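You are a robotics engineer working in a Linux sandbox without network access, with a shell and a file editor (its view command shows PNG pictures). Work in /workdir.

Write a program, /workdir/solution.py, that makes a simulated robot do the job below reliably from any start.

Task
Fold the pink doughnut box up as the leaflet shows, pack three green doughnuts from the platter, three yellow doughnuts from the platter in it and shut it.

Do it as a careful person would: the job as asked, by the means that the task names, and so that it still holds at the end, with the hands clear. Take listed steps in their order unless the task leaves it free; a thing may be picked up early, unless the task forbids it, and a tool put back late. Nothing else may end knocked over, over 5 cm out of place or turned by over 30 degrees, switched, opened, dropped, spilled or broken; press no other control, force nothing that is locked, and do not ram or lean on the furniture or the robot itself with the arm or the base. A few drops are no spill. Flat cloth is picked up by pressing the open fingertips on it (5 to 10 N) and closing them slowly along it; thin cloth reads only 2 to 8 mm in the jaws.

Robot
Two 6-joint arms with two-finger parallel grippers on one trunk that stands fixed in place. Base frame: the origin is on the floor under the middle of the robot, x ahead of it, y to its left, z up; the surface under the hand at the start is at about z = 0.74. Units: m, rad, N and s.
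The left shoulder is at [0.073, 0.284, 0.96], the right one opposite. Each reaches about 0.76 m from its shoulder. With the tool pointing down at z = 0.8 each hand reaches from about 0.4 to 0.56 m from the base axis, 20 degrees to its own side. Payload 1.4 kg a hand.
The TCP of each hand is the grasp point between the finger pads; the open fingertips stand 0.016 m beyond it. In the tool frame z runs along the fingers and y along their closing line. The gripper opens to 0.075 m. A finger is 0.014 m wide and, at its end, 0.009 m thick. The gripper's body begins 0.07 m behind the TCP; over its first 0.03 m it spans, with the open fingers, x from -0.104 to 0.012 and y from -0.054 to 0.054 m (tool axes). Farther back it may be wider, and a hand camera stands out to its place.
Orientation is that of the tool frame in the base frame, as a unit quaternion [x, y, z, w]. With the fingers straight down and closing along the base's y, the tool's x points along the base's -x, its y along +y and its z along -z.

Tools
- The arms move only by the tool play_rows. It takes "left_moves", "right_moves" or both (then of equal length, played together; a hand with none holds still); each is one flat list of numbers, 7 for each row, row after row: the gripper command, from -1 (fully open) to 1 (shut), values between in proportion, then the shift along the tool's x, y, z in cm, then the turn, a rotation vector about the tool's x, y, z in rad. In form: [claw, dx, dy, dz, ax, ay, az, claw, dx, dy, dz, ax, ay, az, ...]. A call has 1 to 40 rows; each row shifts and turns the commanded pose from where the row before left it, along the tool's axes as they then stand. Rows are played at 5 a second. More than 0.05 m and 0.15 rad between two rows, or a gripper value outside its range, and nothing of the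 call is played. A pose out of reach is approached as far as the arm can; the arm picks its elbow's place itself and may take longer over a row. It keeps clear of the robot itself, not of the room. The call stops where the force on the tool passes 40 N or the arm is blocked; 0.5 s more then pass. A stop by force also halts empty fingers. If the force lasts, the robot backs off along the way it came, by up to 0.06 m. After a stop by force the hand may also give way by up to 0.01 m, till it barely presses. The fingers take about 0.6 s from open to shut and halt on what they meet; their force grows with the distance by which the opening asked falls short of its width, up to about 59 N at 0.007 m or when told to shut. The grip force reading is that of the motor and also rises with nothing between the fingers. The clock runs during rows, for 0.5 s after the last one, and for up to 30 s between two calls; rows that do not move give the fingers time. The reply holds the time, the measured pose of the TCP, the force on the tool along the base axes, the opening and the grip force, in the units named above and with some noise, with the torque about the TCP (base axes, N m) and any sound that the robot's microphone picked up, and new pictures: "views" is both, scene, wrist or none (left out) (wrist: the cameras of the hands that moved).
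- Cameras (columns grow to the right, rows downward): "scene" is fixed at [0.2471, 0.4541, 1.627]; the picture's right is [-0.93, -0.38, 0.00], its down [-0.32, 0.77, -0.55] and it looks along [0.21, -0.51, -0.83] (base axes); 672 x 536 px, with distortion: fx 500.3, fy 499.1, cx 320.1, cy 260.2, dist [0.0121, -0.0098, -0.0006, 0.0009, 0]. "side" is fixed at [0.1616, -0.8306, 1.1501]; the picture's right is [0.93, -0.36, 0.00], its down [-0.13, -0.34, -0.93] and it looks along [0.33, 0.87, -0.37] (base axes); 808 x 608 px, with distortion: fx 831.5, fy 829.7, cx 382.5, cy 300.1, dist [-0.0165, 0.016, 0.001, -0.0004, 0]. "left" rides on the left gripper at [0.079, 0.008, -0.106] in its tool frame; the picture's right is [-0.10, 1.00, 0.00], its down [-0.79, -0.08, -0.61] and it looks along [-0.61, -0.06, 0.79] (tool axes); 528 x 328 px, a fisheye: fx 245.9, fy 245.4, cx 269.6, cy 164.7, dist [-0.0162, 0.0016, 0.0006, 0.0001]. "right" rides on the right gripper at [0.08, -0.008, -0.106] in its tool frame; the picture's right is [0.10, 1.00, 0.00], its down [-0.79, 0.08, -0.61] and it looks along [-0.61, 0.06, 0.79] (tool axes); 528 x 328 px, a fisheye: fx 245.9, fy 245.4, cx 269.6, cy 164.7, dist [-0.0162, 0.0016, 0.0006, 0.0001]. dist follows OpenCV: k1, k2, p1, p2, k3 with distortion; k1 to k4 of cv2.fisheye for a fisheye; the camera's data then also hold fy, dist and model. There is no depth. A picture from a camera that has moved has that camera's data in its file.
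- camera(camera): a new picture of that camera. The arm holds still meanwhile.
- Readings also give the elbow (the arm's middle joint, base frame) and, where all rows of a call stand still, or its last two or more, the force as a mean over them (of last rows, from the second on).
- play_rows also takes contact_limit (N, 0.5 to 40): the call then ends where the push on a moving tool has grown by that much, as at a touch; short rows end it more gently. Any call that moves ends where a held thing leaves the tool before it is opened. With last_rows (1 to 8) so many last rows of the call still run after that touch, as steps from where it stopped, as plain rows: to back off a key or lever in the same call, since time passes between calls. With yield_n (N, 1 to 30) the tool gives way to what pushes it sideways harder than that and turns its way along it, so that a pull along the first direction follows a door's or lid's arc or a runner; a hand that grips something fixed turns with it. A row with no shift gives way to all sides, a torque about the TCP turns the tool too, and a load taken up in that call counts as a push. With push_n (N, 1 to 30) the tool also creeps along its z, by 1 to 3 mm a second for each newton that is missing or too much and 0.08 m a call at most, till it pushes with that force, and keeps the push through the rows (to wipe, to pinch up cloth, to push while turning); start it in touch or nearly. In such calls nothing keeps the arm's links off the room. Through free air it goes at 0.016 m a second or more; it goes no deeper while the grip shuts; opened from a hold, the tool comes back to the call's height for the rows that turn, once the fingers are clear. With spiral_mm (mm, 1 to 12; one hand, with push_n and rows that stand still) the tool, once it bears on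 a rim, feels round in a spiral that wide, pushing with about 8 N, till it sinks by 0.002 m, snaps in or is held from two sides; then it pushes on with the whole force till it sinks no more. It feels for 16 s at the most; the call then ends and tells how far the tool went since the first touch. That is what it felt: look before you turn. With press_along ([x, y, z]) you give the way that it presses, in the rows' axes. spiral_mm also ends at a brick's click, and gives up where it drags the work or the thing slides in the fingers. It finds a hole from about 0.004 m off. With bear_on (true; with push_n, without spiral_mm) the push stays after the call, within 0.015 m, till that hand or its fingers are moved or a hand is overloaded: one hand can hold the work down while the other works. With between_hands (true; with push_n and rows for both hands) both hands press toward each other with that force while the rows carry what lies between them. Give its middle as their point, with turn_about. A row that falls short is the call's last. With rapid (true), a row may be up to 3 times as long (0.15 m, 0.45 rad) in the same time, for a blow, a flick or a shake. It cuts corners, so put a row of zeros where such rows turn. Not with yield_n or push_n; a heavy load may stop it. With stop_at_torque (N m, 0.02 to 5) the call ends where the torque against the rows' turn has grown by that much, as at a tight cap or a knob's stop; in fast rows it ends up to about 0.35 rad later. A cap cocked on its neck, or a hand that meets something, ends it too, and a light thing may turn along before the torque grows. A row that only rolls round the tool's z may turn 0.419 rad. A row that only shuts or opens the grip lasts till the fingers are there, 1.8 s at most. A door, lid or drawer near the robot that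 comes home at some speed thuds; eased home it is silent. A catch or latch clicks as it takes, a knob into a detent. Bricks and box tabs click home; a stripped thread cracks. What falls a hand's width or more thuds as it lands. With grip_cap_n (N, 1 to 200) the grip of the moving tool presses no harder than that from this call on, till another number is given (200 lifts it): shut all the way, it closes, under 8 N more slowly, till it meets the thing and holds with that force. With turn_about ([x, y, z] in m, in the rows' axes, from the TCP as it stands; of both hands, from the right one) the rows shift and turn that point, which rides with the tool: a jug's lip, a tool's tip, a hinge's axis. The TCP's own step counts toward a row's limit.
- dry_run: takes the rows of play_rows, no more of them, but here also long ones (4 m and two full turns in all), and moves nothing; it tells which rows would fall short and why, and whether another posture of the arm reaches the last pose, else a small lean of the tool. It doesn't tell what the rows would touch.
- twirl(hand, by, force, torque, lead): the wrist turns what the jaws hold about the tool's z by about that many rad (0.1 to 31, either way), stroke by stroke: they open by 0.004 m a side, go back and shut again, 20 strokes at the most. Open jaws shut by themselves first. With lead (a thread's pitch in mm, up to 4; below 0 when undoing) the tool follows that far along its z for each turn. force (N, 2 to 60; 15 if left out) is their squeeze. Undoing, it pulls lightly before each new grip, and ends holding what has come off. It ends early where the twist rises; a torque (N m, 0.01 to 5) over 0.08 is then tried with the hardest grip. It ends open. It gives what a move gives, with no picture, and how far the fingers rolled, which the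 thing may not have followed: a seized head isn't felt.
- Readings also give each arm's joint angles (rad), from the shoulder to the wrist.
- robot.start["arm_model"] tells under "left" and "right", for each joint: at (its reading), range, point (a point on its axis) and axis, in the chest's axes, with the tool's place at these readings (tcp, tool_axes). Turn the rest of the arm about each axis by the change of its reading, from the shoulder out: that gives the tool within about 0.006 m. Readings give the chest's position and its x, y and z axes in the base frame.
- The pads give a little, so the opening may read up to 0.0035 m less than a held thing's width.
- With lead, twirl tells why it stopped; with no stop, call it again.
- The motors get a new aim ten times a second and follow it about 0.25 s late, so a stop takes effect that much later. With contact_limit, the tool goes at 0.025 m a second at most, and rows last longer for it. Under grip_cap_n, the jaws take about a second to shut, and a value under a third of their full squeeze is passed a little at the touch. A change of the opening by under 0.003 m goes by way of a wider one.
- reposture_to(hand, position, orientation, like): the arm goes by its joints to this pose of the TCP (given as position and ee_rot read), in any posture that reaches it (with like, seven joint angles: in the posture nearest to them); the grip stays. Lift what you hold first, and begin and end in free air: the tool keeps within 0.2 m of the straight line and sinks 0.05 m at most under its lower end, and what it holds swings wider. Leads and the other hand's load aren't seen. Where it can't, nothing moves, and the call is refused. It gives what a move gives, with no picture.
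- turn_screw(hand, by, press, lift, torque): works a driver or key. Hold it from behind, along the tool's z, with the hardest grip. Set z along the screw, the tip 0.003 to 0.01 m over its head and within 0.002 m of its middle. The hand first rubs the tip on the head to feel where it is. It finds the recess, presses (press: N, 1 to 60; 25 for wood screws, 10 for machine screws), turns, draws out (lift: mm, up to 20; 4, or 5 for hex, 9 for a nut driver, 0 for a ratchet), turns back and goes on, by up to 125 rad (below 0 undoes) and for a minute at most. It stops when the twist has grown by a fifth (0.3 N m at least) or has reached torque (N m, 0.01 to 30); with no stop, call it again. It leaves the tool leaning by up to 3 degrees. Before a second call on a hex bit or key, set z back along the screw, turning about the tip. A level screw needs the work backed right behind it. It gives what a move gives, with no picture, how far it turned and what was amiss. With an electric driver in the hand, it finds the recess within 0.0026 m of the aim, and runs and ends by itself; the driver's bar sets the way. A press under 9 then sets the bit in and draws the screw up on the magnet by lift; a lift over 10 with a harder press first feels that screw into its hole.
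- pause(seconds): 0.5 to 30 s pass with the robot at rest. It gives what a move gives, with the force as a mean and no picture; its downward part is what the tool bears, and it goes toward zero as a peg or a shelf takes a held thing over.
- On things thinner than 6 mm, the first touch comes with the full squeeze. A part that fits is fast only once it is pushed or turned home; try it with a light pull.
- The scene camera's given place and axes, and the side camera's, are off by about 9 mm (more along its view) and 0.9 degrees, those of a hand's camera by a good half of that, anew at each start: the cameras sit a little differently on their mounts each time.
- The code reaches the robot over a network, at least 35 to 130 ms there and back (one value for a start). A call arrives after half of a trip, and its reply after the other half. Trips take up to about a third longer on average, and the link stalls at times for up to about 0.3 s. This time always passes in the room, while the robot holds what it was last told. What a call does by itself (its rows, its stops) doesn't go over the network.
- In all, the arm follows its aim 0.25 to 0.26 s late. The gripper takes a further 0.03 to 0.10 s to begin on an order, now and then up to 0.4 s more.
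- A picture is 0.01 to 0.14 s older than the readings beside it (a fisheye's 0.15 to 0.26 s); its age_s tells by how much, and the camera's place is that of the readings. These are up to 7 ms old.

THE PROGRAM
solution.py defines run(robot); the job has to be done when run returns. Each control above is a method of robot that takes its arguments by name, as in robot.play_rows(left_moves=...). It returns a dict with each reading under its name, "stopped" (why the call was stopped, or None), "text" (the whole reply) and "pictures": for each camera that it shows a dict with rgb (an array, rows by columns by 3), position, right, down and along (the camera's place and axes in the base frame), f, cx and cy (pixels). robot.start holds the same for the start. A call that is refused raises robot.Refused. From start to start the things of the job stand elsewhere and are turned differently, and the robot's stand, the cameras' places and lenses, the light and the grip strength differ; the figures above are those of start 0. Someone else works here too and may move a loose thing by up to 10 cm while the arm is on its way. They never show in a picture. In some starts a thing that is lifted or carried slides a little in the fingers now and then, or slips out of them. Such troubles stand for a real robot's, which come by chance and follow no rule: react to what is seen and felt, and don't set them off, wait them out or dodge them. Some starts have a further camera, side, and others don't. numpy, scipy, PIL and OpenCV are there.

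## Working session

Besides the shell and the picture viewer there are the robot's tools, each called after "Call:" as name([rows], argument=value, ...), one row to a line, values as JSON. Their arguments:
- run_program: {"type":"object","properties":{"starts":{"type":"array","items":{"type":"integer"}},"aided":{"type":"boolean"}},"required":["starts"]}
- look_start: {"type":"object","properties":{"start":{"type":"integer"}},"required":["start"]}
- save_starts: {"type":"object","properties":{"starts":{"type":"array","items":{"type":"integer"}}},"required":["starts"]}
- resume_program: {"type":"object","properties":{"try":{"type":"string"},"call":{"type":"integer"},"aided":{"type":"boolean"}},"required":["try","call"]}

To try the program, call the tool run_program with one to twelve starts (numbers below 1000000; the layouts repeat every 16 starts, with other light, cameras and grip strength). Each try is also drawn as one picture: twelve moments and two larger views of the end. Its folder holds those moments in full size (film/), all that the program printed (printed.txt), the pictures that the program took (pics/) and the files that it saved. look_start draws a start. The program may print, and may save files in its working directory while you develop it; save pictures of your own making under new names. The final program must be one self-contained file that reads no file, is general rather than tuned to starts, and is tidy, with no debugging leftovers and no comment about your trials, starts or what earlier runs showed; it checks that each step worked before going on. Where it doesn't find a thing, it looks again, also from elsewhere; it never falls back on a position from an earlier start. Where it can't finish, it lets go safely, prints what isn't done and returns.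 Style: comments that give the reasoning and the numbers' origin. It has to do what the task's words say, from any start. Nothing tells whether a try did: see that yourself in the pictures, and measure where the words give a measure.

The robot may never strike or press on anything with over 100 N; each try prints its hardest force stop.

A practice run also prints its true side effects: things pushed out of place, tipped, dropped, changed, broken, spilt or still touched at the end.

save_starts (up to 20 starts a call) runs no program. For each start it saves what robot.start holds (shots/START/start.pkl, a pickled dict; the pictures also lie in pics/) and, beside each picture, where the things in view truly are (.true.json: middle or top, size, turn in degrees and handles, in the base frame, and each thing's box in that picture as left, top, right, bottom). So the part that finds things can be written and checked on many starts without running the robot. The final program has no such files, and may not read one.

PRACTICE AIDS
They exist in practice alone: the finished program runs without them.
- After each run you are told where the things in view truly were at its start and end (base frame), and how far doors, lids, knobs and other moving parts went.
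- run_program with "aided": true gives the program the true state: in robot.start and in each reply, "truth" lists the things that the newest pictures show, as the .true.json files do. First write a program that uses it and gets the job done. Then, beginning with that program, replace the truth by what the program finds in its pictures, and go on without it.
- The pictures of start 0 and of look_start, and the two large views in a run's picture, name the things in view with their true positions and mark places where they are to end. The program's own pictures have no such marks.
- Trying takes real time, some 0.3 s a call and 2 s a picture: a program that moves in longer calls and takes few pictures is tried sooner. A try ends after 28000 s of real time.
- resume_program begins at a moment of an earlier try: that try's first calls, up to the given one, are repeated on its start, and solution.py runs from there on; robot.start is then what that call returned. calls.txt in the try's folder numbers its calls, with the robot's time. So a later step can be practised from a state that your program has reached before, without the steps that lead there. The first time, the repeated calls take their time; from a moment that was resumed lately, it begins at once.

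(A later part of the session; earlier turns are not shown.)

```bash
cd /workdir; cmp solution.py dev/final_v3.py && echo same; ls runs/102_start1022 runs/102_start1022/film | head -60; ls runs/102_start1022/pics | tail -30; cat runs/102_start1022/printed.txt; wc -l src/*
```

```text
same
runs/102_start1022:
calls.txt
film
film.png
pics
printed.txt
solution.py

runs/102_start1022/film:
00_0s.png
01_30s.png
02_62s.png
03_84s.png
04_114s.png
05_156s.png
06_207s.png
07_277s.png
08_349s.png
09_442s.png
10_551s.png
11_682s.png
136_left.json
136_left.png
139_left.json
139_left.png
140_left.json
140_left.png
143_right.json
143_right.png
144_right.json
144_right.png
170_left.json
170_left.png
171_left.json
171_left.png
173_left.json
173_left.png
174_left.json
174_left.png
176_left.json
176_left.png
178_left.json
178_left.png
179_left.json
179_left.png
181_left.json
181_left.png
182_left.json
182_left.png
183_left.json
183_left.png
Stopped: the box could not be made out. Not done: rolling the front wall over the ears, turning the back ears in, creasing the lid's wings and flap, raising the back wall, packing the doughnuts, shutting the lid.
   115 src/a_geom.py
   122 src/b_box.py
   299 src/c_view.py
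   187 src/d_arm.py
    53 src/e_room.py
   255 src/f_rig.py
   249 src/g_flap.py
   345 src/h_tray.py
   164 src/i_pack.py
   184 src/j_job.py
    13 src/z_run.py
  1986 total
```

View /workdir/runs/102_start1026/film.png

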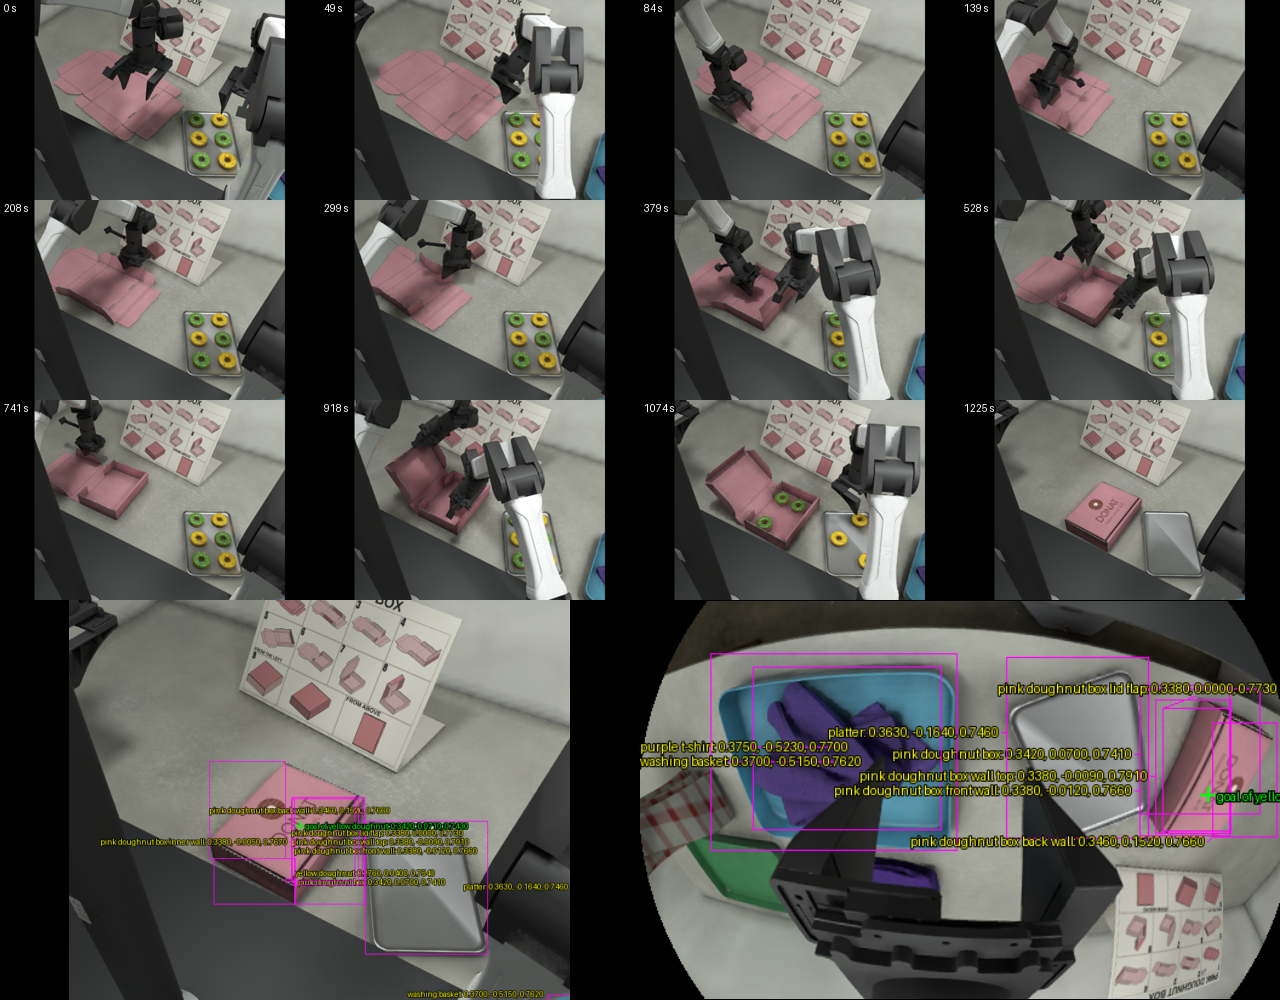

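View /workdir/runs/102_start1022/film.png

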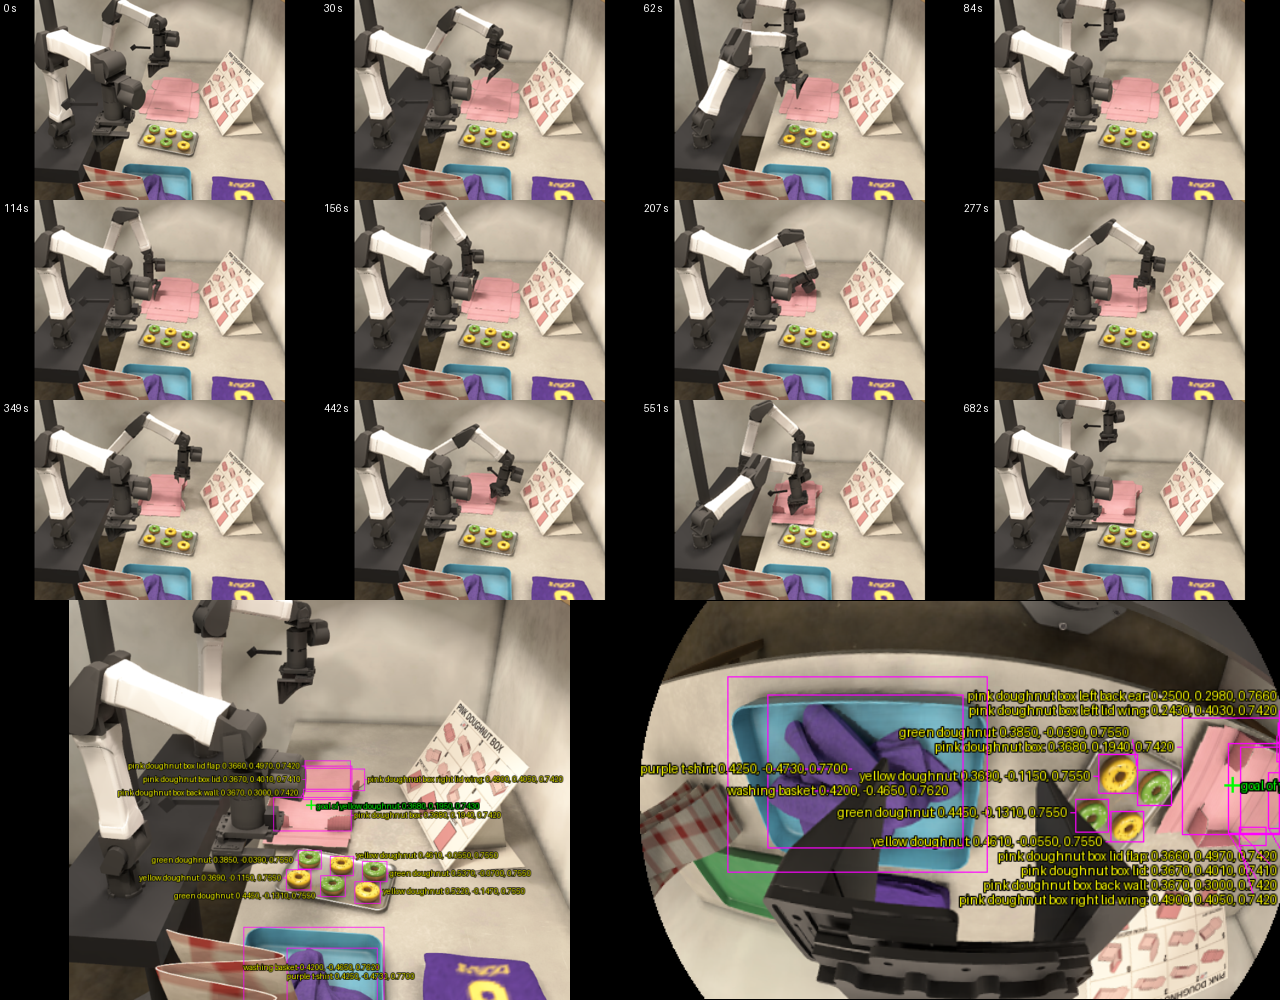

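```bash
cd /workdir; cut -c1-220 runs/102_start1022/calls.txt | tail -45; cat src/j_job.py
```

```text
97 466.7 s play_rows
98 473.0 s play_rows
99 478.9 s play_rows
100 483.5 s play_rows
101 486.6 s play_rows
102 489.2 s play_rows
103 493.4 s play_rows
104 498.4 s play_rows
105 502.1 s play_rows
106 507.7 s play_rows
107 515.6 s play_rows
108 520.8 s play_rows
109 523.1 s play_rows
110 524.8 s play_rows
111 526.2 s play_rows
112 527.5 s play_rows
113 529.8 s play_rows
114 531.2 s play_rows
115 534.6 s play_rows
116 536.9 s play_rows
117 539.5 s play_rows
118 542.4 s play_rows
119 545.2 s play_rows
120 548.1 s play_rows
121 551.0 s play_rows
122 553.8 s play_rows
123 556.9 s play_rows
124 559.8 s play_rows
125 562.5 s play_rows
126 565.7 s play_rows
127 568.6 s play_rows
128 571.7 s play_rows
129 575.2 s play_rows
130 579.7 s play_rows
131 592.8 s play_rows
132 608.5 s play_rows
133 624.3 s play_rows
134 638.7 s play_rows
135 650.8 s play_rows
136 654.2 s play_rows
137 658.1 s play_rows
138 664.0 s play_rows
139 671.6 s play_rows
140 677.2 s play_rows
141 681.5 s play_rows


# ----------------------------------------------------------------------------- the job
# The left arm does most of the folding. Its wrist and the robot's body leave each stroke only a narrow range of places,
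# so the box is moved between them; the table's edge, the leaflet and the platter shift those places.

def prepare(rig):
    def attempt(_):
        views = rig.calibrate()
        rig.room = views and Room(views, rig.box)

    until(lambda: rig.room and rig.room.front, attempt, 3, "the flat box or the table's edge was not found")
    survey(rig)
    middle = np.median([d.place for d in rig.doughnuts], axis=0)
    rig.room.add_platter(sorted(rig.doughnuts, key=lambda d: np.linalg.norm(d.place - middle))[:6])
    rig.park(rig.right)


def stand_up(rig, name, top, least, station=None, along=0.0, **more):
    """Fold a flap that lies flat, taking it `along` from its middle, till it stands by itself at `least` degrees or more."""
    def attempt(_):
        if station is not None:
            carry(rig, station, 0.022)
        else:
            shift = shortfall(rig, name)
            if shift.max() > 0.01 and strokes[-3:] != [slide] * 3:
                slide(rig, shift)
                return strokes.append(slide)
        # A finger gets under an edge at about 15 degrees; where it has just failed to, the edge must come up farther.
        if rig.box.angle[name] < (22 if strokes[-1] is fold else 13):
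            pinch(rig, name, strokes.count(pinch), along)
            strokes.append(pinch)
        else:
            fold(rig, name, top, along=along, **more)
            strokes.append(fold)

    strokes = [None]
    until(lambda: rig.box.angle[name] >= least, attempt, 24, f"the {name} does not stand")


def turn_in(rig, name, least, station, **more):
    def attempt(k):
        carry(rig, station)
        twist(rig, name, 146 + 2 * k, **more)

    until(lambda: rig.box.angle[name] >= least, attempt, 5, f"the {name} is not turned in")


def stations(room):
    """Where the box lies for each kind of stroke."""
    # The flat front reaches 0.19 m towards the platter, the rolled one 0.085 m.
    y, close = max(0.28, room.platter_y() + 0.215), room.platter_y() + 0.11
    # Half raised, it passes over the rim but not the doughnuts. The farther left it lies, the nearer the right arm needs it.
    roll_y = max(0.19, close, room.platter_y(ROWS) + 0.183)
    roll_x = max(0.37 - 2 * (roll_y - 0.19), 0.28, room.front + 0.055)
    # Work on the near side keeps clear of the robot's body from x = 0.392 on, and presses on the table 0.106 m from the middle.
    near = max(np.clip(room.back - 0.15, 0.392, 0.405), room.front + 0.125)
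    # The whole front wall must bear on the table while it is rocked on, or the tray spins.
    outwards = max(0, room.front + 0.118 - 0.365)
    tilt = (0.365 + outwards, max(y + 0.01, 0.29 + 0.7 * outwards), 0)
    # For packing, the box comes as near to the right arm as it can without overhanging the table's edge, where it would tip.
    packing = (max(0.34, room.front + 0.105), max(0.08, close), 0)
    return {"side": (min(0.405, room.back - 0.165), y, 0),
            "near front ear": (near, y, 0), "far front ear": tilt, "tilt": tilt,
            "roll": (roll_x, roll_y, 0),
            "near back ear": (near, max(0.17, close), 0), "far back ear": (min(near, 0.405), max(0.17, close), 0),
            "near wing": (max(near, room.front + 0.18), max(0.17, close), 0), "far wing": (0.38, max(0.25, close), 0),
            "back wall": (0.37, max(0.14, close), 0), "packing": packing}


def fold_sides(rig):
    at = stations(rig.room)
    # The near one first: later the wrist would hit the far one.
    stand_up(rig, "near side", 152, 83, via=at["side"], to=at["side"])
    stand_up(rig, "far side", 152, 83, at["side"], via=at["near front ear"], to=at["near front ear"])


def fold_front_ears(rig):
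    for name in ("near front ear", "far front ear"):
        turn_in(rig, name, 72, stations(rig.room)[name])


def lift_front(rig):
    def attempt(_):
        carry(rig, stations(rig.room)["tilt"])
        tilt(rig)

    until(lambda: rig.box.angle["front wall"] > 18, attempt, 6, "the front wall is not raised")


def roll_front(rig):
    def attempt(_):
        rig.park(rig.right)
        carry(rig, stations(rig.room)["roll"], by=None if rig.box.angle["wall top"] else "far side")
        roll(rig)
        if rig.clicks < TABS and rig.box.angle["front wall"] > 80:
            rig.park(rig.left)
            seat(rig)

    until(lambda: rig.clicks >= TABS, attempt, 5, "the front wall's tabs have not clicked home")
    rig.park(rig.right)
    held = {**ROLLED, **dict.fromkeys(["near side", "far side", "near front ear", "far front ear"], 90)}
    rig.box, rig.locked = rig.box.copy(angles=held), set(held)


def fold_back_ears(rig):
    """Below 80 degrees an ear's foot stands so far out on the back wall that it wedges it."""
    for name, prop in (("near back ear", 0.03), ("far back ear", -0.03)):
        turn_in(rig, name, 81, stations(rig.room)[name], prop=prop)
    rig.park(rig.right)


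WING, FLAP = 148, 128


def crease_lid(rig):
    """Wings and flap can only be got at while the lid lies flat. A wing must stand within about 4 degrees of its wall,
    or it lands on it. The flap is left at 75 degrees: it then presses on the front wall hard enough to keep the lid shut."""
    at = stations(rig.room)
    stand_up(rig, "near wing", WING, 84, at["near wing"])
    stand_up(rig, "far wing", WING, 84, at["far wing"])
    # Off the middle, or the gripper's body would bend the far wing out again.
    stand_up(rig, "lid flap", FLAP, 68, at["far wing"], along=-0.035)


def fold_back(rig):
    def attempt(_):
        carry(rig, stations(rig.room)["back wall"], 0.02)
        rig.goto(rig.left, lift_steps(rig.box, 52)[0][0])
        press, free = pin(rig, rig.right, (-0.04, 0), 28, 0, 90)
        try:
            if rig.box.angle["back wall"] < 12:
                lift_back(rig, press)
            if rig.box.angle["back wall"] >= 12 and rig.move(rig.right, press):
                raise_back(rig)
        finally:
            rig.withdraw(rig.right, free, finished=False)

    until(lambda: rig.box.angle["back wall"] > 33, attempt, 4, "the back wall is not raised")


def shut_lid(rig):
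    def attempt(_):
        if rig.box.angle["back wall"] < 60:
            carry(rig, stations(rig.room)["packing"], 0.05)
        shut(rig)
        rig.park(rig.right)
        # Give the lid time to spring open, if it is going to.
        rig.take(rig.robot.pause(seconds=8))
        rig.look(rig.left, {"lid": (10, 95)}, instead=AJAR if rig.box.angle["lid"] > 60 else SHUT)

    def done():
        # A picture tells better whether the lid is level than how its two creases share the turn.
        return rig.box.angle["back wall"] > 76 and rig.box.angle["back wall"] + rig.box.angle["lid"] > 173

    until(done, attempt, 4, "the lid does not stay shut")


def hands_off(rig):
    for arm in (rig.left, rig.right):
        if arm.tips()[2] < TABLE + 0.08:
            rig.let_go(arm)
    rig.park(rig.right)
    rig.park(rig.left)


def carry_out(rig, step):
    """Each step goes on from the state it finds, so one that fails gets a second go after a fresh look from above."""
    try:
        step(rig)
    except Failed:
        if step is prepare:
            raise
        hands_off(rig)
        rig.goto(rig.left, rig.lookout(rig.left, rig.box.T[:3, 3], 0, 0.21), picture=True)
        rig.look(rig.left)
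        step(rig)


STEPS = (("finding the box and the doughnuts", prepare), ("folding the sides up", fold_sides),
         ("turning the front ears in", fold_front_ears), ("raising the front wall", lift_front),
         ("rolling the front wall over the ears", roll_front), ("turning the back ears in", fold_back_ears),
         ("creasing the lid's wings and flap", crease_lid), ("raising the back wall", fold_back),
         ("packing the doughnuts", pack), ("shutting the lid", shut_lid))
```

```bash
cd /workdir; cat src/h_tray.py
```

```text
# ----------------------------------------------------------------------------- ears and walls

def pin(rig, arm, spot, lean, yaw, towards, push=(0, 0, 0)):
    """Bring the shut fingers over that spot of the bottom. Returns the steps that hold it down with 13 N, and those back."""
    def plan():
        box = rig.box
        R, p = hand_down(box.yaw + yaw, lean, box.yaw + towards), apply(box.T, (*spot, CARD + 0.001 + 0.009 * sin(lean)))
        return [Step(placed(p - 0.11 * R[:, 2], R), 0), Step(placed(p + 0.006 * UP, R))] + [
            Step(placed(p, R), None, force, p) for force in (-6 * UP, -9 * UP, box.T[:3, :3] @ push - 13 * UP)]

    rig.approach(arm, plan()[0])
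    return plan()[1:], plan()[2::-1]


def behind_front(box, x, y, z, lean, push=0.0):
    """The right hand's shut fingers, leaning in over the platter, with their tips' leading edge at that point of the box."""
    R = hand_down(box.yaw, lean, box.yaw + 90)
    return Step(placed(apply(box.T, (x, y, z)), R, (0, 0.0085, 0.015)), 0, push * box.T[:3, 1])


def brace(rig, x):
    """Set the right hand's fingers against the front wall, so that the box can't slide or spin that way.
    Returns the steps that take them away."""
    rig.approach(rig.right, behind_front(rig.box, x, -0.11, 0.09, 35))
    rig.move(rig.right, [behind_front(rig.box, x, y, 0.042, 35) for y in (-0.095, -0.0835)])
    return [behind_front(rig.box, x, -0.1, 0.045, 35), behind_front(rig.box, x, -0.15, 0.11, 35)]


def twist_steps(box, name, side, top, lean, sink=0.0):
    """Grip an ear from above and turn it about its upright crease, while its side leans by `lean`.
    The hand presses down and inwards, so that the table's friction keeps the box from turning along."""
    panel = PANELS[name]
    sx, sy = np.sign(panel.hinge[0]), panel.out[1]
    start, stands, rest = max(-8, box.angle[name]), box.angle[panel.parent], kept(top) + 4
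    # On the far back ear the fingers' fin points to the crease, and would meet the side at 137 degrees: lean it away.
    pitch, along = (-15, 0.121) if name == "far back ear" else (0, 0.117)

    def step(angle, lean, ask, force=0.0, lift=0.0, inside=0.055):
        frame = box.copy(angles={name: angle, panel.parent: lean}).frames()[name]
        p = apply(frame, (sx * (0.132 + lift - sink), sy * along, CARD / 2))
        y, z = side * frame[:3, 2], -sx * frame[:3, 0]
        T = pitched(placed(p, np.array([np.cross(y, z), y, z]).T), p, pitch)
        return Step(T, ask, -force * UP, apply(box.T, (sx * 0.106, sy * (0.079 - inside), 0)))

    wide = 0.035 + 0.05 * sin(start - box.angle[name])
    take = [step(start, stands, wide, lift=0.058), step(start, stands, wide), step(start, stands, 0)]
    turn = [step(start, lean, 0, 4)] + [step(a, lean, 0, 8) for a in np.linspace(start, top, max(3, int((top - start) / 6.3)))]
    away = [step(rest + (top - rest) * f, lean, 0, 2.4 + 4 * f, inside=0.055 * f * f) for f in np.linspace(1, 0, 10)[1:]]
    away += [step(rest, stands, 0), step(rest, stands, 0.025), step(rest, stands, 0.025, lift=0.063)]
    return take, turn, away


def twist(rig, name, top, prop=None):
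    """`prop` is where along the front wall the right hand braces the box meanwhile."""
    arm = rig.left

    def plan(side, **more):
        return twist_steps(rig.box, name, side, top, lean, **more)

    # A side that leans outwards presses its ear's foot on the blank less, and suits the wrist on the far side.
    for lean in (88,) if "back" in name else (79, 82, 85) if "far" in name else (83,):
        side, margin = arm.choose((1, -1), lambda side: plan(side)[0][1:2] + plan(side)[1][::-5][::-1])
        if margin > 0.06:
            break
    if margin < -0.005:
        raise Failed(f"the {name} is out of reach")
    rig.approach(arm, plan(side)[0][0])
    take, _, _ = plan(side)
    box = rig.box
    free = None if prop is None else brace(rig, prop)
    rig.box = box
    if rig.move(arm, take, rest=3) and arm.holds_card():
        _, turn, away = plan(side, sink=(inv(take[-1].T) @ arm.pose())[2, 3])
        rig.withdraw(arm, away, rig.move(arm, turn, pace=0.02, rest=24))
        rig.box.angle[name] = kept(top)
    else:
        rig.let_go(arm)
    rig.look(arm, {name: (-30, 100)})
    if free:
        rig.move(rig.right, free)


def tilt_steps(box, side, top):
    """Take the tray by its near front ear and rock it forwards, so that the table bends the front wall up."""
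    c, near = Crease(box, "front wall", 0, side), Crease(box, "near side")
    p, foot = apply(box.T, (-0.075, -0.079, 0.0265)), c.point(0, -CARD / 2)
    under = p - UP * (p[2] - foot[2])

    def step(angle, ask, force=0.0, moment=0.0, lift=0.0):
        T = turn_about(foot, c.axis, -np.radians(angle)) @ placed(p + lift * UP, c.hand(0))
        return Step(T, ask, -force * UP, under + c.out * moment / max(force, 1))

    take = [step(0, 0.04, lift=0.061), step(0, 0.04), step(0, 0)]
    rock = [step(a, 0, 7, 0.47 * min(1, a / YIELD)) for a in np.linspace(0, top, 2 + int(top / 4))]
    away = [step(a, 0, 3.5, 0.47 * np.interp(a, (kept(top), top), (0.1, 0.6))) for a in np.linspace(top, 0, 8)[1:]]
    # A side rests anywhere within some 10 degrees: leave this one upright.
    upright = turn_about(near.origin, near.axis, np.radians(9)) @ take[-1].T
    away += [step(0, 0, lift=0.002), Step(upright, 0, -4 * UP, p), Step(upright, 0, -4 * UP, p), Step(upright, 0.025),
             step(0, 0.025, lift=0.061)]
    return take, rock, away


def tilt(rig, top=55):
    arm = rig.left
    side = pick(arm, (1, -1), lambda side: tilt_steps(rig.box, side, top)[1][::7])
    rig.approach(arm, tilt_steps(rig.box, side, top)[0][0])
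    take, rock, away = tilt_steps(rig.box, side, top)
    if rig.move(arm, take, rest=3) and arm.holds_card():
        rig.withdraw(arm, away, rig.move(arm, rock, pace=0.02, rest=15))
        rig.box.angle["front wall"] = kept(top)
    else:
        rig.let_go(arm)
    rig.look(arm, {"front wall": (0, 45)})


TABS = 2  # on the inner wall; each clicks as it goes home
ROLLED = {"front wall": 90, "wall top": 80, "inner wall": 100}
SPRUNG = {"front wall": 52, "wall top": 54, "inner wall": 60}  # what the creases keep if the tabs don't hold


def inner_end(c, pitch, p, roll, width, inward=0.0, down=0.0, back=0.0):
    """The middle of the inner finger's end is at p and pushes so."""
    T = placed(p, c.hand(roll), (0, -c.side * (width / 2 + 0.0045), 0.0115))
    return Step(pitched(T, p, pitch) @ pose((0, 0, -back)), width, -inward * c.out - down * c.up, p)


def over_steps(c, pitch):
    """One finger pushes the front wall upright, and its flap on over the ears, which are the fulcrum."""
    def wall(angle, width, push=0.0, off=0.0, back=0.0):
        roll = np.interp(angle, (45, 85), (-22, -10))
        p = c.turned(angle, 0.101, -CARD / 2) + (0.005 + off - 0.009 * sin(22 + roll)) * c.out - 0.007 * c.up
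        return inner_end(c, pitch, p, roll, width, push, 0.3 * push, back)

    up = [wall(c.angle, 0, off=0.012, back=0.06), wall(c.angle, 0, off=0.012)]
    up += [wall(a, 0 if a < 72 else 0.06, np.interp(a, (c.angle, 60, 90), (0, 4, 4.2))) for a in np.linspace(c.angle, 90, 12)]
    # The finger's end is round, 6 mm in radius. It slips unless its force stays within 20 degrees of the flap's normal.
    over = []
    for a in np.linspace(0, 91, 14):
        p = c.point(np.interp(a, (60, 90), (-0.002, 0.003)) - 0.045 * sin(a) + 0.0062 * cos(a), 0.049 + 0.045 * cos(a) + 0.0062 * sin(a))
        way, force = a + np.interp(a, (60, 75), (8, 18)), 8.9 * np.interp(a, (0, 25, 70, 90), (0.5, 1, 1.05, 1.1))
        over.append(inner_end(c, pitch, p, np.interp(a, (0, 90), (-10, -20)), 0.06, force * cos(way), force * sin(way)))
    return [up, over[:7], over[7:11], over[11:]]


def again_steps(c, pitch):
    """The outer finger pushes a wall that has sprung back upright again, while the inner one passes over its flap."""
    def wall(angle, width, push=0.0, off=0.0, back=0.0):
        p = c.turned(angle, 0.038, -CARD / 2 - off)
        T = pitched(c.by_outer(p, np.interp(angle, (50, 90), (-38, -25)), width), p, pitch) @ pose((0, 0, -back))
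        return Step(T, width, push * unit(c.turned(angle, 0.038) - p), p)

    return [[wall(50, OPEN, off=0.01, back=0.06), wall(50, OPEN, off=0.01)]
            + [wall(a, OPEN, (a - 50) / 6) for a in range(50, 91, 5)] + [wall(90, 0.05, 4)]]


def down_steps(c, pitch):
    """The jaws close, with the outer finger outside the wall, as the inner one presses the flap down."""
    steps = []
    for a in np.linspace(8, 66, 9):
        run = 0.039 * cos(a) + 0.0062 * sin(a)
        p = c.point(np.interp(a, (8, 30, 60, 85), (-0.006, -0.004, -0.004, -0.007)) - run, 0.0485 - 0.039 * sin(a) + 0.0062 * cos(a))
        roll = np.interp(a, (8, 55), (-20, 0))
        width = (0.0085 + run) / cos(roll) - 0.0045 + np.interp(a, (8, 25), (0.004, -0.0005))
        steps.append(inner_end(c, pitch, p, roll, width, np.interp(a, (8, 30, 60), (-3, -2, 3)), np.interp(a, (8, 20, 40, 85), (11, 12, 9, 3))))
        if len(steps) > 1 and abs(width - steps[-2].width) < 0.0032:
            steps[-1].width = steps[-2].width
    return [steps[:2], steps[2:], [astride(c, pitch, 0.024, 0.01, inwards=0.008), astride(c, pitch, 0.011, 0.008)]]


def astride(c, pitch, width, z, down=0.0, inwards=0.0):
    """The jaws on both sides of the doubled wall, with the tips at the height z."""
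    p = c.point(-0.0035 - inwards, z)
    return Step(pitched(placed(p, c.hand(0)), p, pitch), width, -down * c.up, p)


def latch(rig, c, pitch):
    """The tabs now stand on the bottom, and drop into their slots only where the doubled wall is 9.5 to 10.5 mm thick.
    So squeeze it to about that low down, then drag its inner half down with a light grip; a little tighter each round."""
    arm, strokes = rig.right, []
    for low, high in ((0.0092, 0.009), (0.0086, 0.0085), (0.008, 0.009), (0.0074, 0.008)):
        strokes += [[astride(c, pitch, 0.014, 0.007), astride(c, pitch, low, 0.007)],
                    [astride(c, pitch, 0.016, 0.007), astride(c, pitch, 0.016, 0.023), astride(c, pitch, high, 0.023)],
                    [astride(c, pitch, high, z, down) for z, down in ((0.023, 10), (0.016, 16), (0.008, 18))]]
    for stroke in strokes:
        if rig.clicks < TABS:
            rig.squeeze(arm, stroke, rest=5)
    z = max(0.012, arm.tips()[2] - rig.box.z)
    if not rig.squeeze(arm, [astride(c, pitch, None, z), astride(c, pitch, 0.03, z), astride(c, pitch, 0.03, 0.12)], pace=0.02):
        rig.let_go(arm)


def roll(rig):
    """Roll the front wall over the ears, and get its tabs into their slots."""
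    arm = rig.right
    first = again_steps if rig.box.angle["wall top"] > 30 else over_steps

    def plan(side, pitch):
        c = Crease(rig.box, "front wall", 0, side)
        return first(c, pitch) + down_steps(c, pitch)

    def sampled(option):
        return sum(plan(*option), [])[1::6] + plan(*option)[-1]

    # The hand leans no more than the arm's reach demands.
    (side, pitch), margin = arm.choose([(side, pitch) for side in (1, -1) for pitch in (10, -10)], sampled)
    if margin < -0.005:
        side, pitch = pick(arm, [(side, pitch) for side in (1, -1) for pitch in (20, -20)], sampled)
    press, free = pin(rig, rig.left, (0, 0.05), 35, -90, -90, push=(0, -3, 0))
    rig.move(rig.left, press)
    try:
        rig.approach(arm, plan(side, pitch)[0][0])
        # The pauses between the parts let the arm, which trails its rows, and the creases catch up.
        parts = plan(side, pitch)
        while parts and rig.squeeze(arm, parts[0], rest=1):
            parts.pop(0)
    finally:
        rig.move(rig.left, free)
    if len(parts) < 2:
        latch(rig, Crease(rig.box, "front wall", 0, side), pitch)
    else:
        rig.let_go(arm)
    rig.park(arm)
    # Once its flap is creased, the wall either stands doubled or has sprung back; its own angle tells which.
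    creased = len(parts) < 6
    if creased:
        rig.box.angle.update(ROLLED)
    rig.goto(rig.left, rig.lookout(rig.left, apply(rig.box.T, (0, -0.06, 0))), picture=True)
    rig.look(rig.left, {"front wall": (20, 92)}, instead=SPRUNG if creased and rig.clicks < TABS else None)
    if creased and rig.box.angle["front wall"] < 80:
        rig.box.angle.update(SPRUNG)


def seat(rig):
    """Press on the doubled wall, so that the tabs go right home."""
    def plan():
        R, p = hand_down(rig.box.yaw, 10, rig.box.yaw + 90), apply(rig.box.T, (0, -0.079, 0.0525))
        return [Step(placed(p + 0.05 * UP, R), 0), Step(placed(p + 0.005 * UP, R)), Step(placed(p, R), None, -12 * UP, p)]

    rig.approach(rig.right, plan()[0])
    steps = plan()
    rig.move(rig.right, steps[1:], rest=5)
    rig.withdraw(rig.right, steps[1::-1])


# ----------------------------------------------------------------------------- back wall and lid

def lift_steps(box, top):
    """Take the lid by its standing flap and swing it up, keeping it taut: the crease farthest from the hand yields."""
    def step(angle, ask, force=0.0, pull=0.0, lift=0.0):
        c = Crease(box.copy(angles={"back wall": angle}), "lid flap", 0.03)
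        T = turn_about(c.origin, c.axis, np.radians(-3 * angle / top)) @ placed(c.point(0, 0.018 + lift), c.hand(0))
        return Step(T, ask, force * c.up + pull * c.out, c.origin)

    start, rest = box.angle["back wall"], kept(top)
    return ([step(start, 0.04, lift=0.06), step(start, 0.04), step(start, 0)],
            [step(a, 0, 2.1 * min(1, (a - start) / YIELD), 5) for a in np.linspace(start, top, 10)],
            [step(rest + 8, 0, 1, 3), step(rest, 0), step(rest, 0.04), step(rest, 0.04, lift=0.06)])


def lift_back(rig, press):
    """The right hand plays `press` only once the jaws have shut, since they jolt the box."""
    arm = rig.left
    rig.approach(arm, lift_steps(rig.box, 52)[0][0])
    take, swing, away = lift_steps(rig.box, 52)
    if rig.move(arm, take, rest=3) and arm.holds_card() and rig.move(rig.right, press):
        rig.withdraw(arm, away, rig.move(arm, swing, rest=20))
        rig.box.angle["back wall"] = 17
    else:
        rig.let_go(arm)
    rig.look(arm, {"back wall": (0, 35)}, drift=0.003)


def shove(box, wall, lid, depth, moment=0.0, off=0.0, lift=0.0):
    """The shut fingers' flank, set upright, pushes level against the lid's end from behind; the tips are `depth` below it."""
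    end = Crease(box.copy(angles={"back wall": wall, "lid": lid}), "lid flap").point(0.0015, -0.0015)
    y = box.T[:3, 1]
    T = placed(end + (lift - depth) * UP + off * y, Crease(box, "back wall").hand(-22), (0, -0.009, 0.015))
    return Step(T, 0, -moment / (end[2] - box.z) * y, end)


def raise_back(rig):
    """Push the back wall upright and hold it there; it then keeps about half of that."""
    arm, box, start = rig.left, rig.box, rig.box.angle["back wall"]
    rig.goto(arm, shove(box, start, 0, 0.026, off=0.02, lift=0.09))
    steps = [shove(box, start, 0, 0.026, off=0.02)]
    steps += [shove(box, a, 0, np.interp(a, (16, 60), (0.026, 0.018)), np.interp(a, (start, start + 30), (0, 0.42)))
              for a in np.linspace(start, 90, 12)]
    done = rig.move(arm, steps + [shove(box, 90, 10, 0.018, 0.4)], rest=25)
    away = [shove(box, a, 0, 0.018, np.interp(a, (55, 90), (0, 0.15))) for a in (85, 70, 55, 45)]
    rig.withdraw(arm, away + [shove(box, 45, 0, 0.018, lift=0.09)], done)
    rig.box.angle["back wall"] = 45
    rig.look(arm, {"back wall": (0, 65)}, drift=0.004)


def on_lid(box, lid, moment, drag=0.0, lift=0.0):
    """The shut fingers' tips push on the lid well short of its end, where they can't buckle it, with the back wall upright."""
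    c = Crease(box.copy(angles={"back wall": 90, "lid": lid}), "lid flap")
    short = np.interp(lid, (0, 35), (0.022, 0.036))
    p = c.point(-short, -0.0015)
    T = placed(p + lift * UP, Crease(box, "back wall").hand(-22), (0, np.interp(lid, (63, 73), (-0.008, 0.008)), 0.0155))
    return Step(T, 0, moment / (0.152 - short) * (c.up - drag * c.out), p)


SHUT = {"back wall": 90, "lid": 90}
AJAR = {"back wall": 45, "lid": 20}  # what the creases keep if the lid is held up half way


def shut(rig):
    """The left hand brings back wall and lid over while the right one holds the box, then tucks the flap in behind the wall."""
    left, right = rig.left, rig.right
    free = brace(rig, 0)
    box, wall = rig.box, rig.box.angle["back wall"]
    if wall < 75:
        lid = 0 if box.angle["lid"] < 12 else min(box.angle["lid"], 25)
        begin = [shove(box, wall - 5, lid, 0.03, off=0.02, lift=lift) for lift in (0.1, 0)]
        begin += [shove(box, a, lid, 0.022, np.interp(a, (wall, 90), (0, 0.2))) for a in np.linspace(wall, 90, 5)]
    else:
        lid = min(box.angle["lid"], 60) - 8
        begin = [on_lid(box, lid, 0, lift=lift) for lift in (0.1, 0)]

    def over(first, last):
        return [on_lid(box, a, np.interp(a, (0, 14), (0.15, 0.42)), 0.5 * (a < 42)) for a in range(first, last + 1, 4) if a > lid]

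    def play(arm, steps, rest):
        # A wing or the flap that has landed on a wall keeps the hand back by more than its usual centimetre.
        return not steps or rig.move(arm, steps, rest=rest) and np.linalg.norm(arm.pose()[:3, 3] - steps[-1].T[:3, 3]) < 0.022

    strokes = ((left, begin[1:], 1), (left, over(4, 20), 1), (left, over(24, 40), 1), (left, over(44, 56), 1),
               (right, [behind_front(box, 0, y, z, 45) for y, z in ((-0.1, 0.045), (-0.105, 0.08))], 0),
               (left, over(60, 68), 10),
               (right, [behind_front(box, 0, -0.075, 0.078, 45, 1), behind_front(box, 0, -0.064, 0.076, 45, 3)], 3),
               (left, [on_lid(box, a, 0.42) for a in (72, 76, 80)], 3),
               (right, [behind_front(box, 0, y, z, 45) for y, z in ((-0.09, 0.08), (-0.16, 0.12))], 0),
               (left, [on_lid(box, 85, 0.42), on_lid(box, 90, 0.5), on_lid(box, 90, 1.1, -0.2)], 50))
    if rig.goto(left, begin[0]) and all(play(*stroke) for stroke in strokes):
        rig.move(left, [on_lid(box, 90, 0.5), on_lid(box, 90, 0), on_lid(box, 90, 0, lift=0.01)])
        rig.withdraw(left, [on_lid(box, 90, 0, lift=0.14)])
        rig.box.angle.update(SHUT)
    else:
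        rig.move(right, free[1:])
        back = [Step(step.T) for step in (begin + over(4, 88))[::-1]]
        rig.withdraw(left, back, finished=False)
        rig.box.angle.update(AJAR)
```

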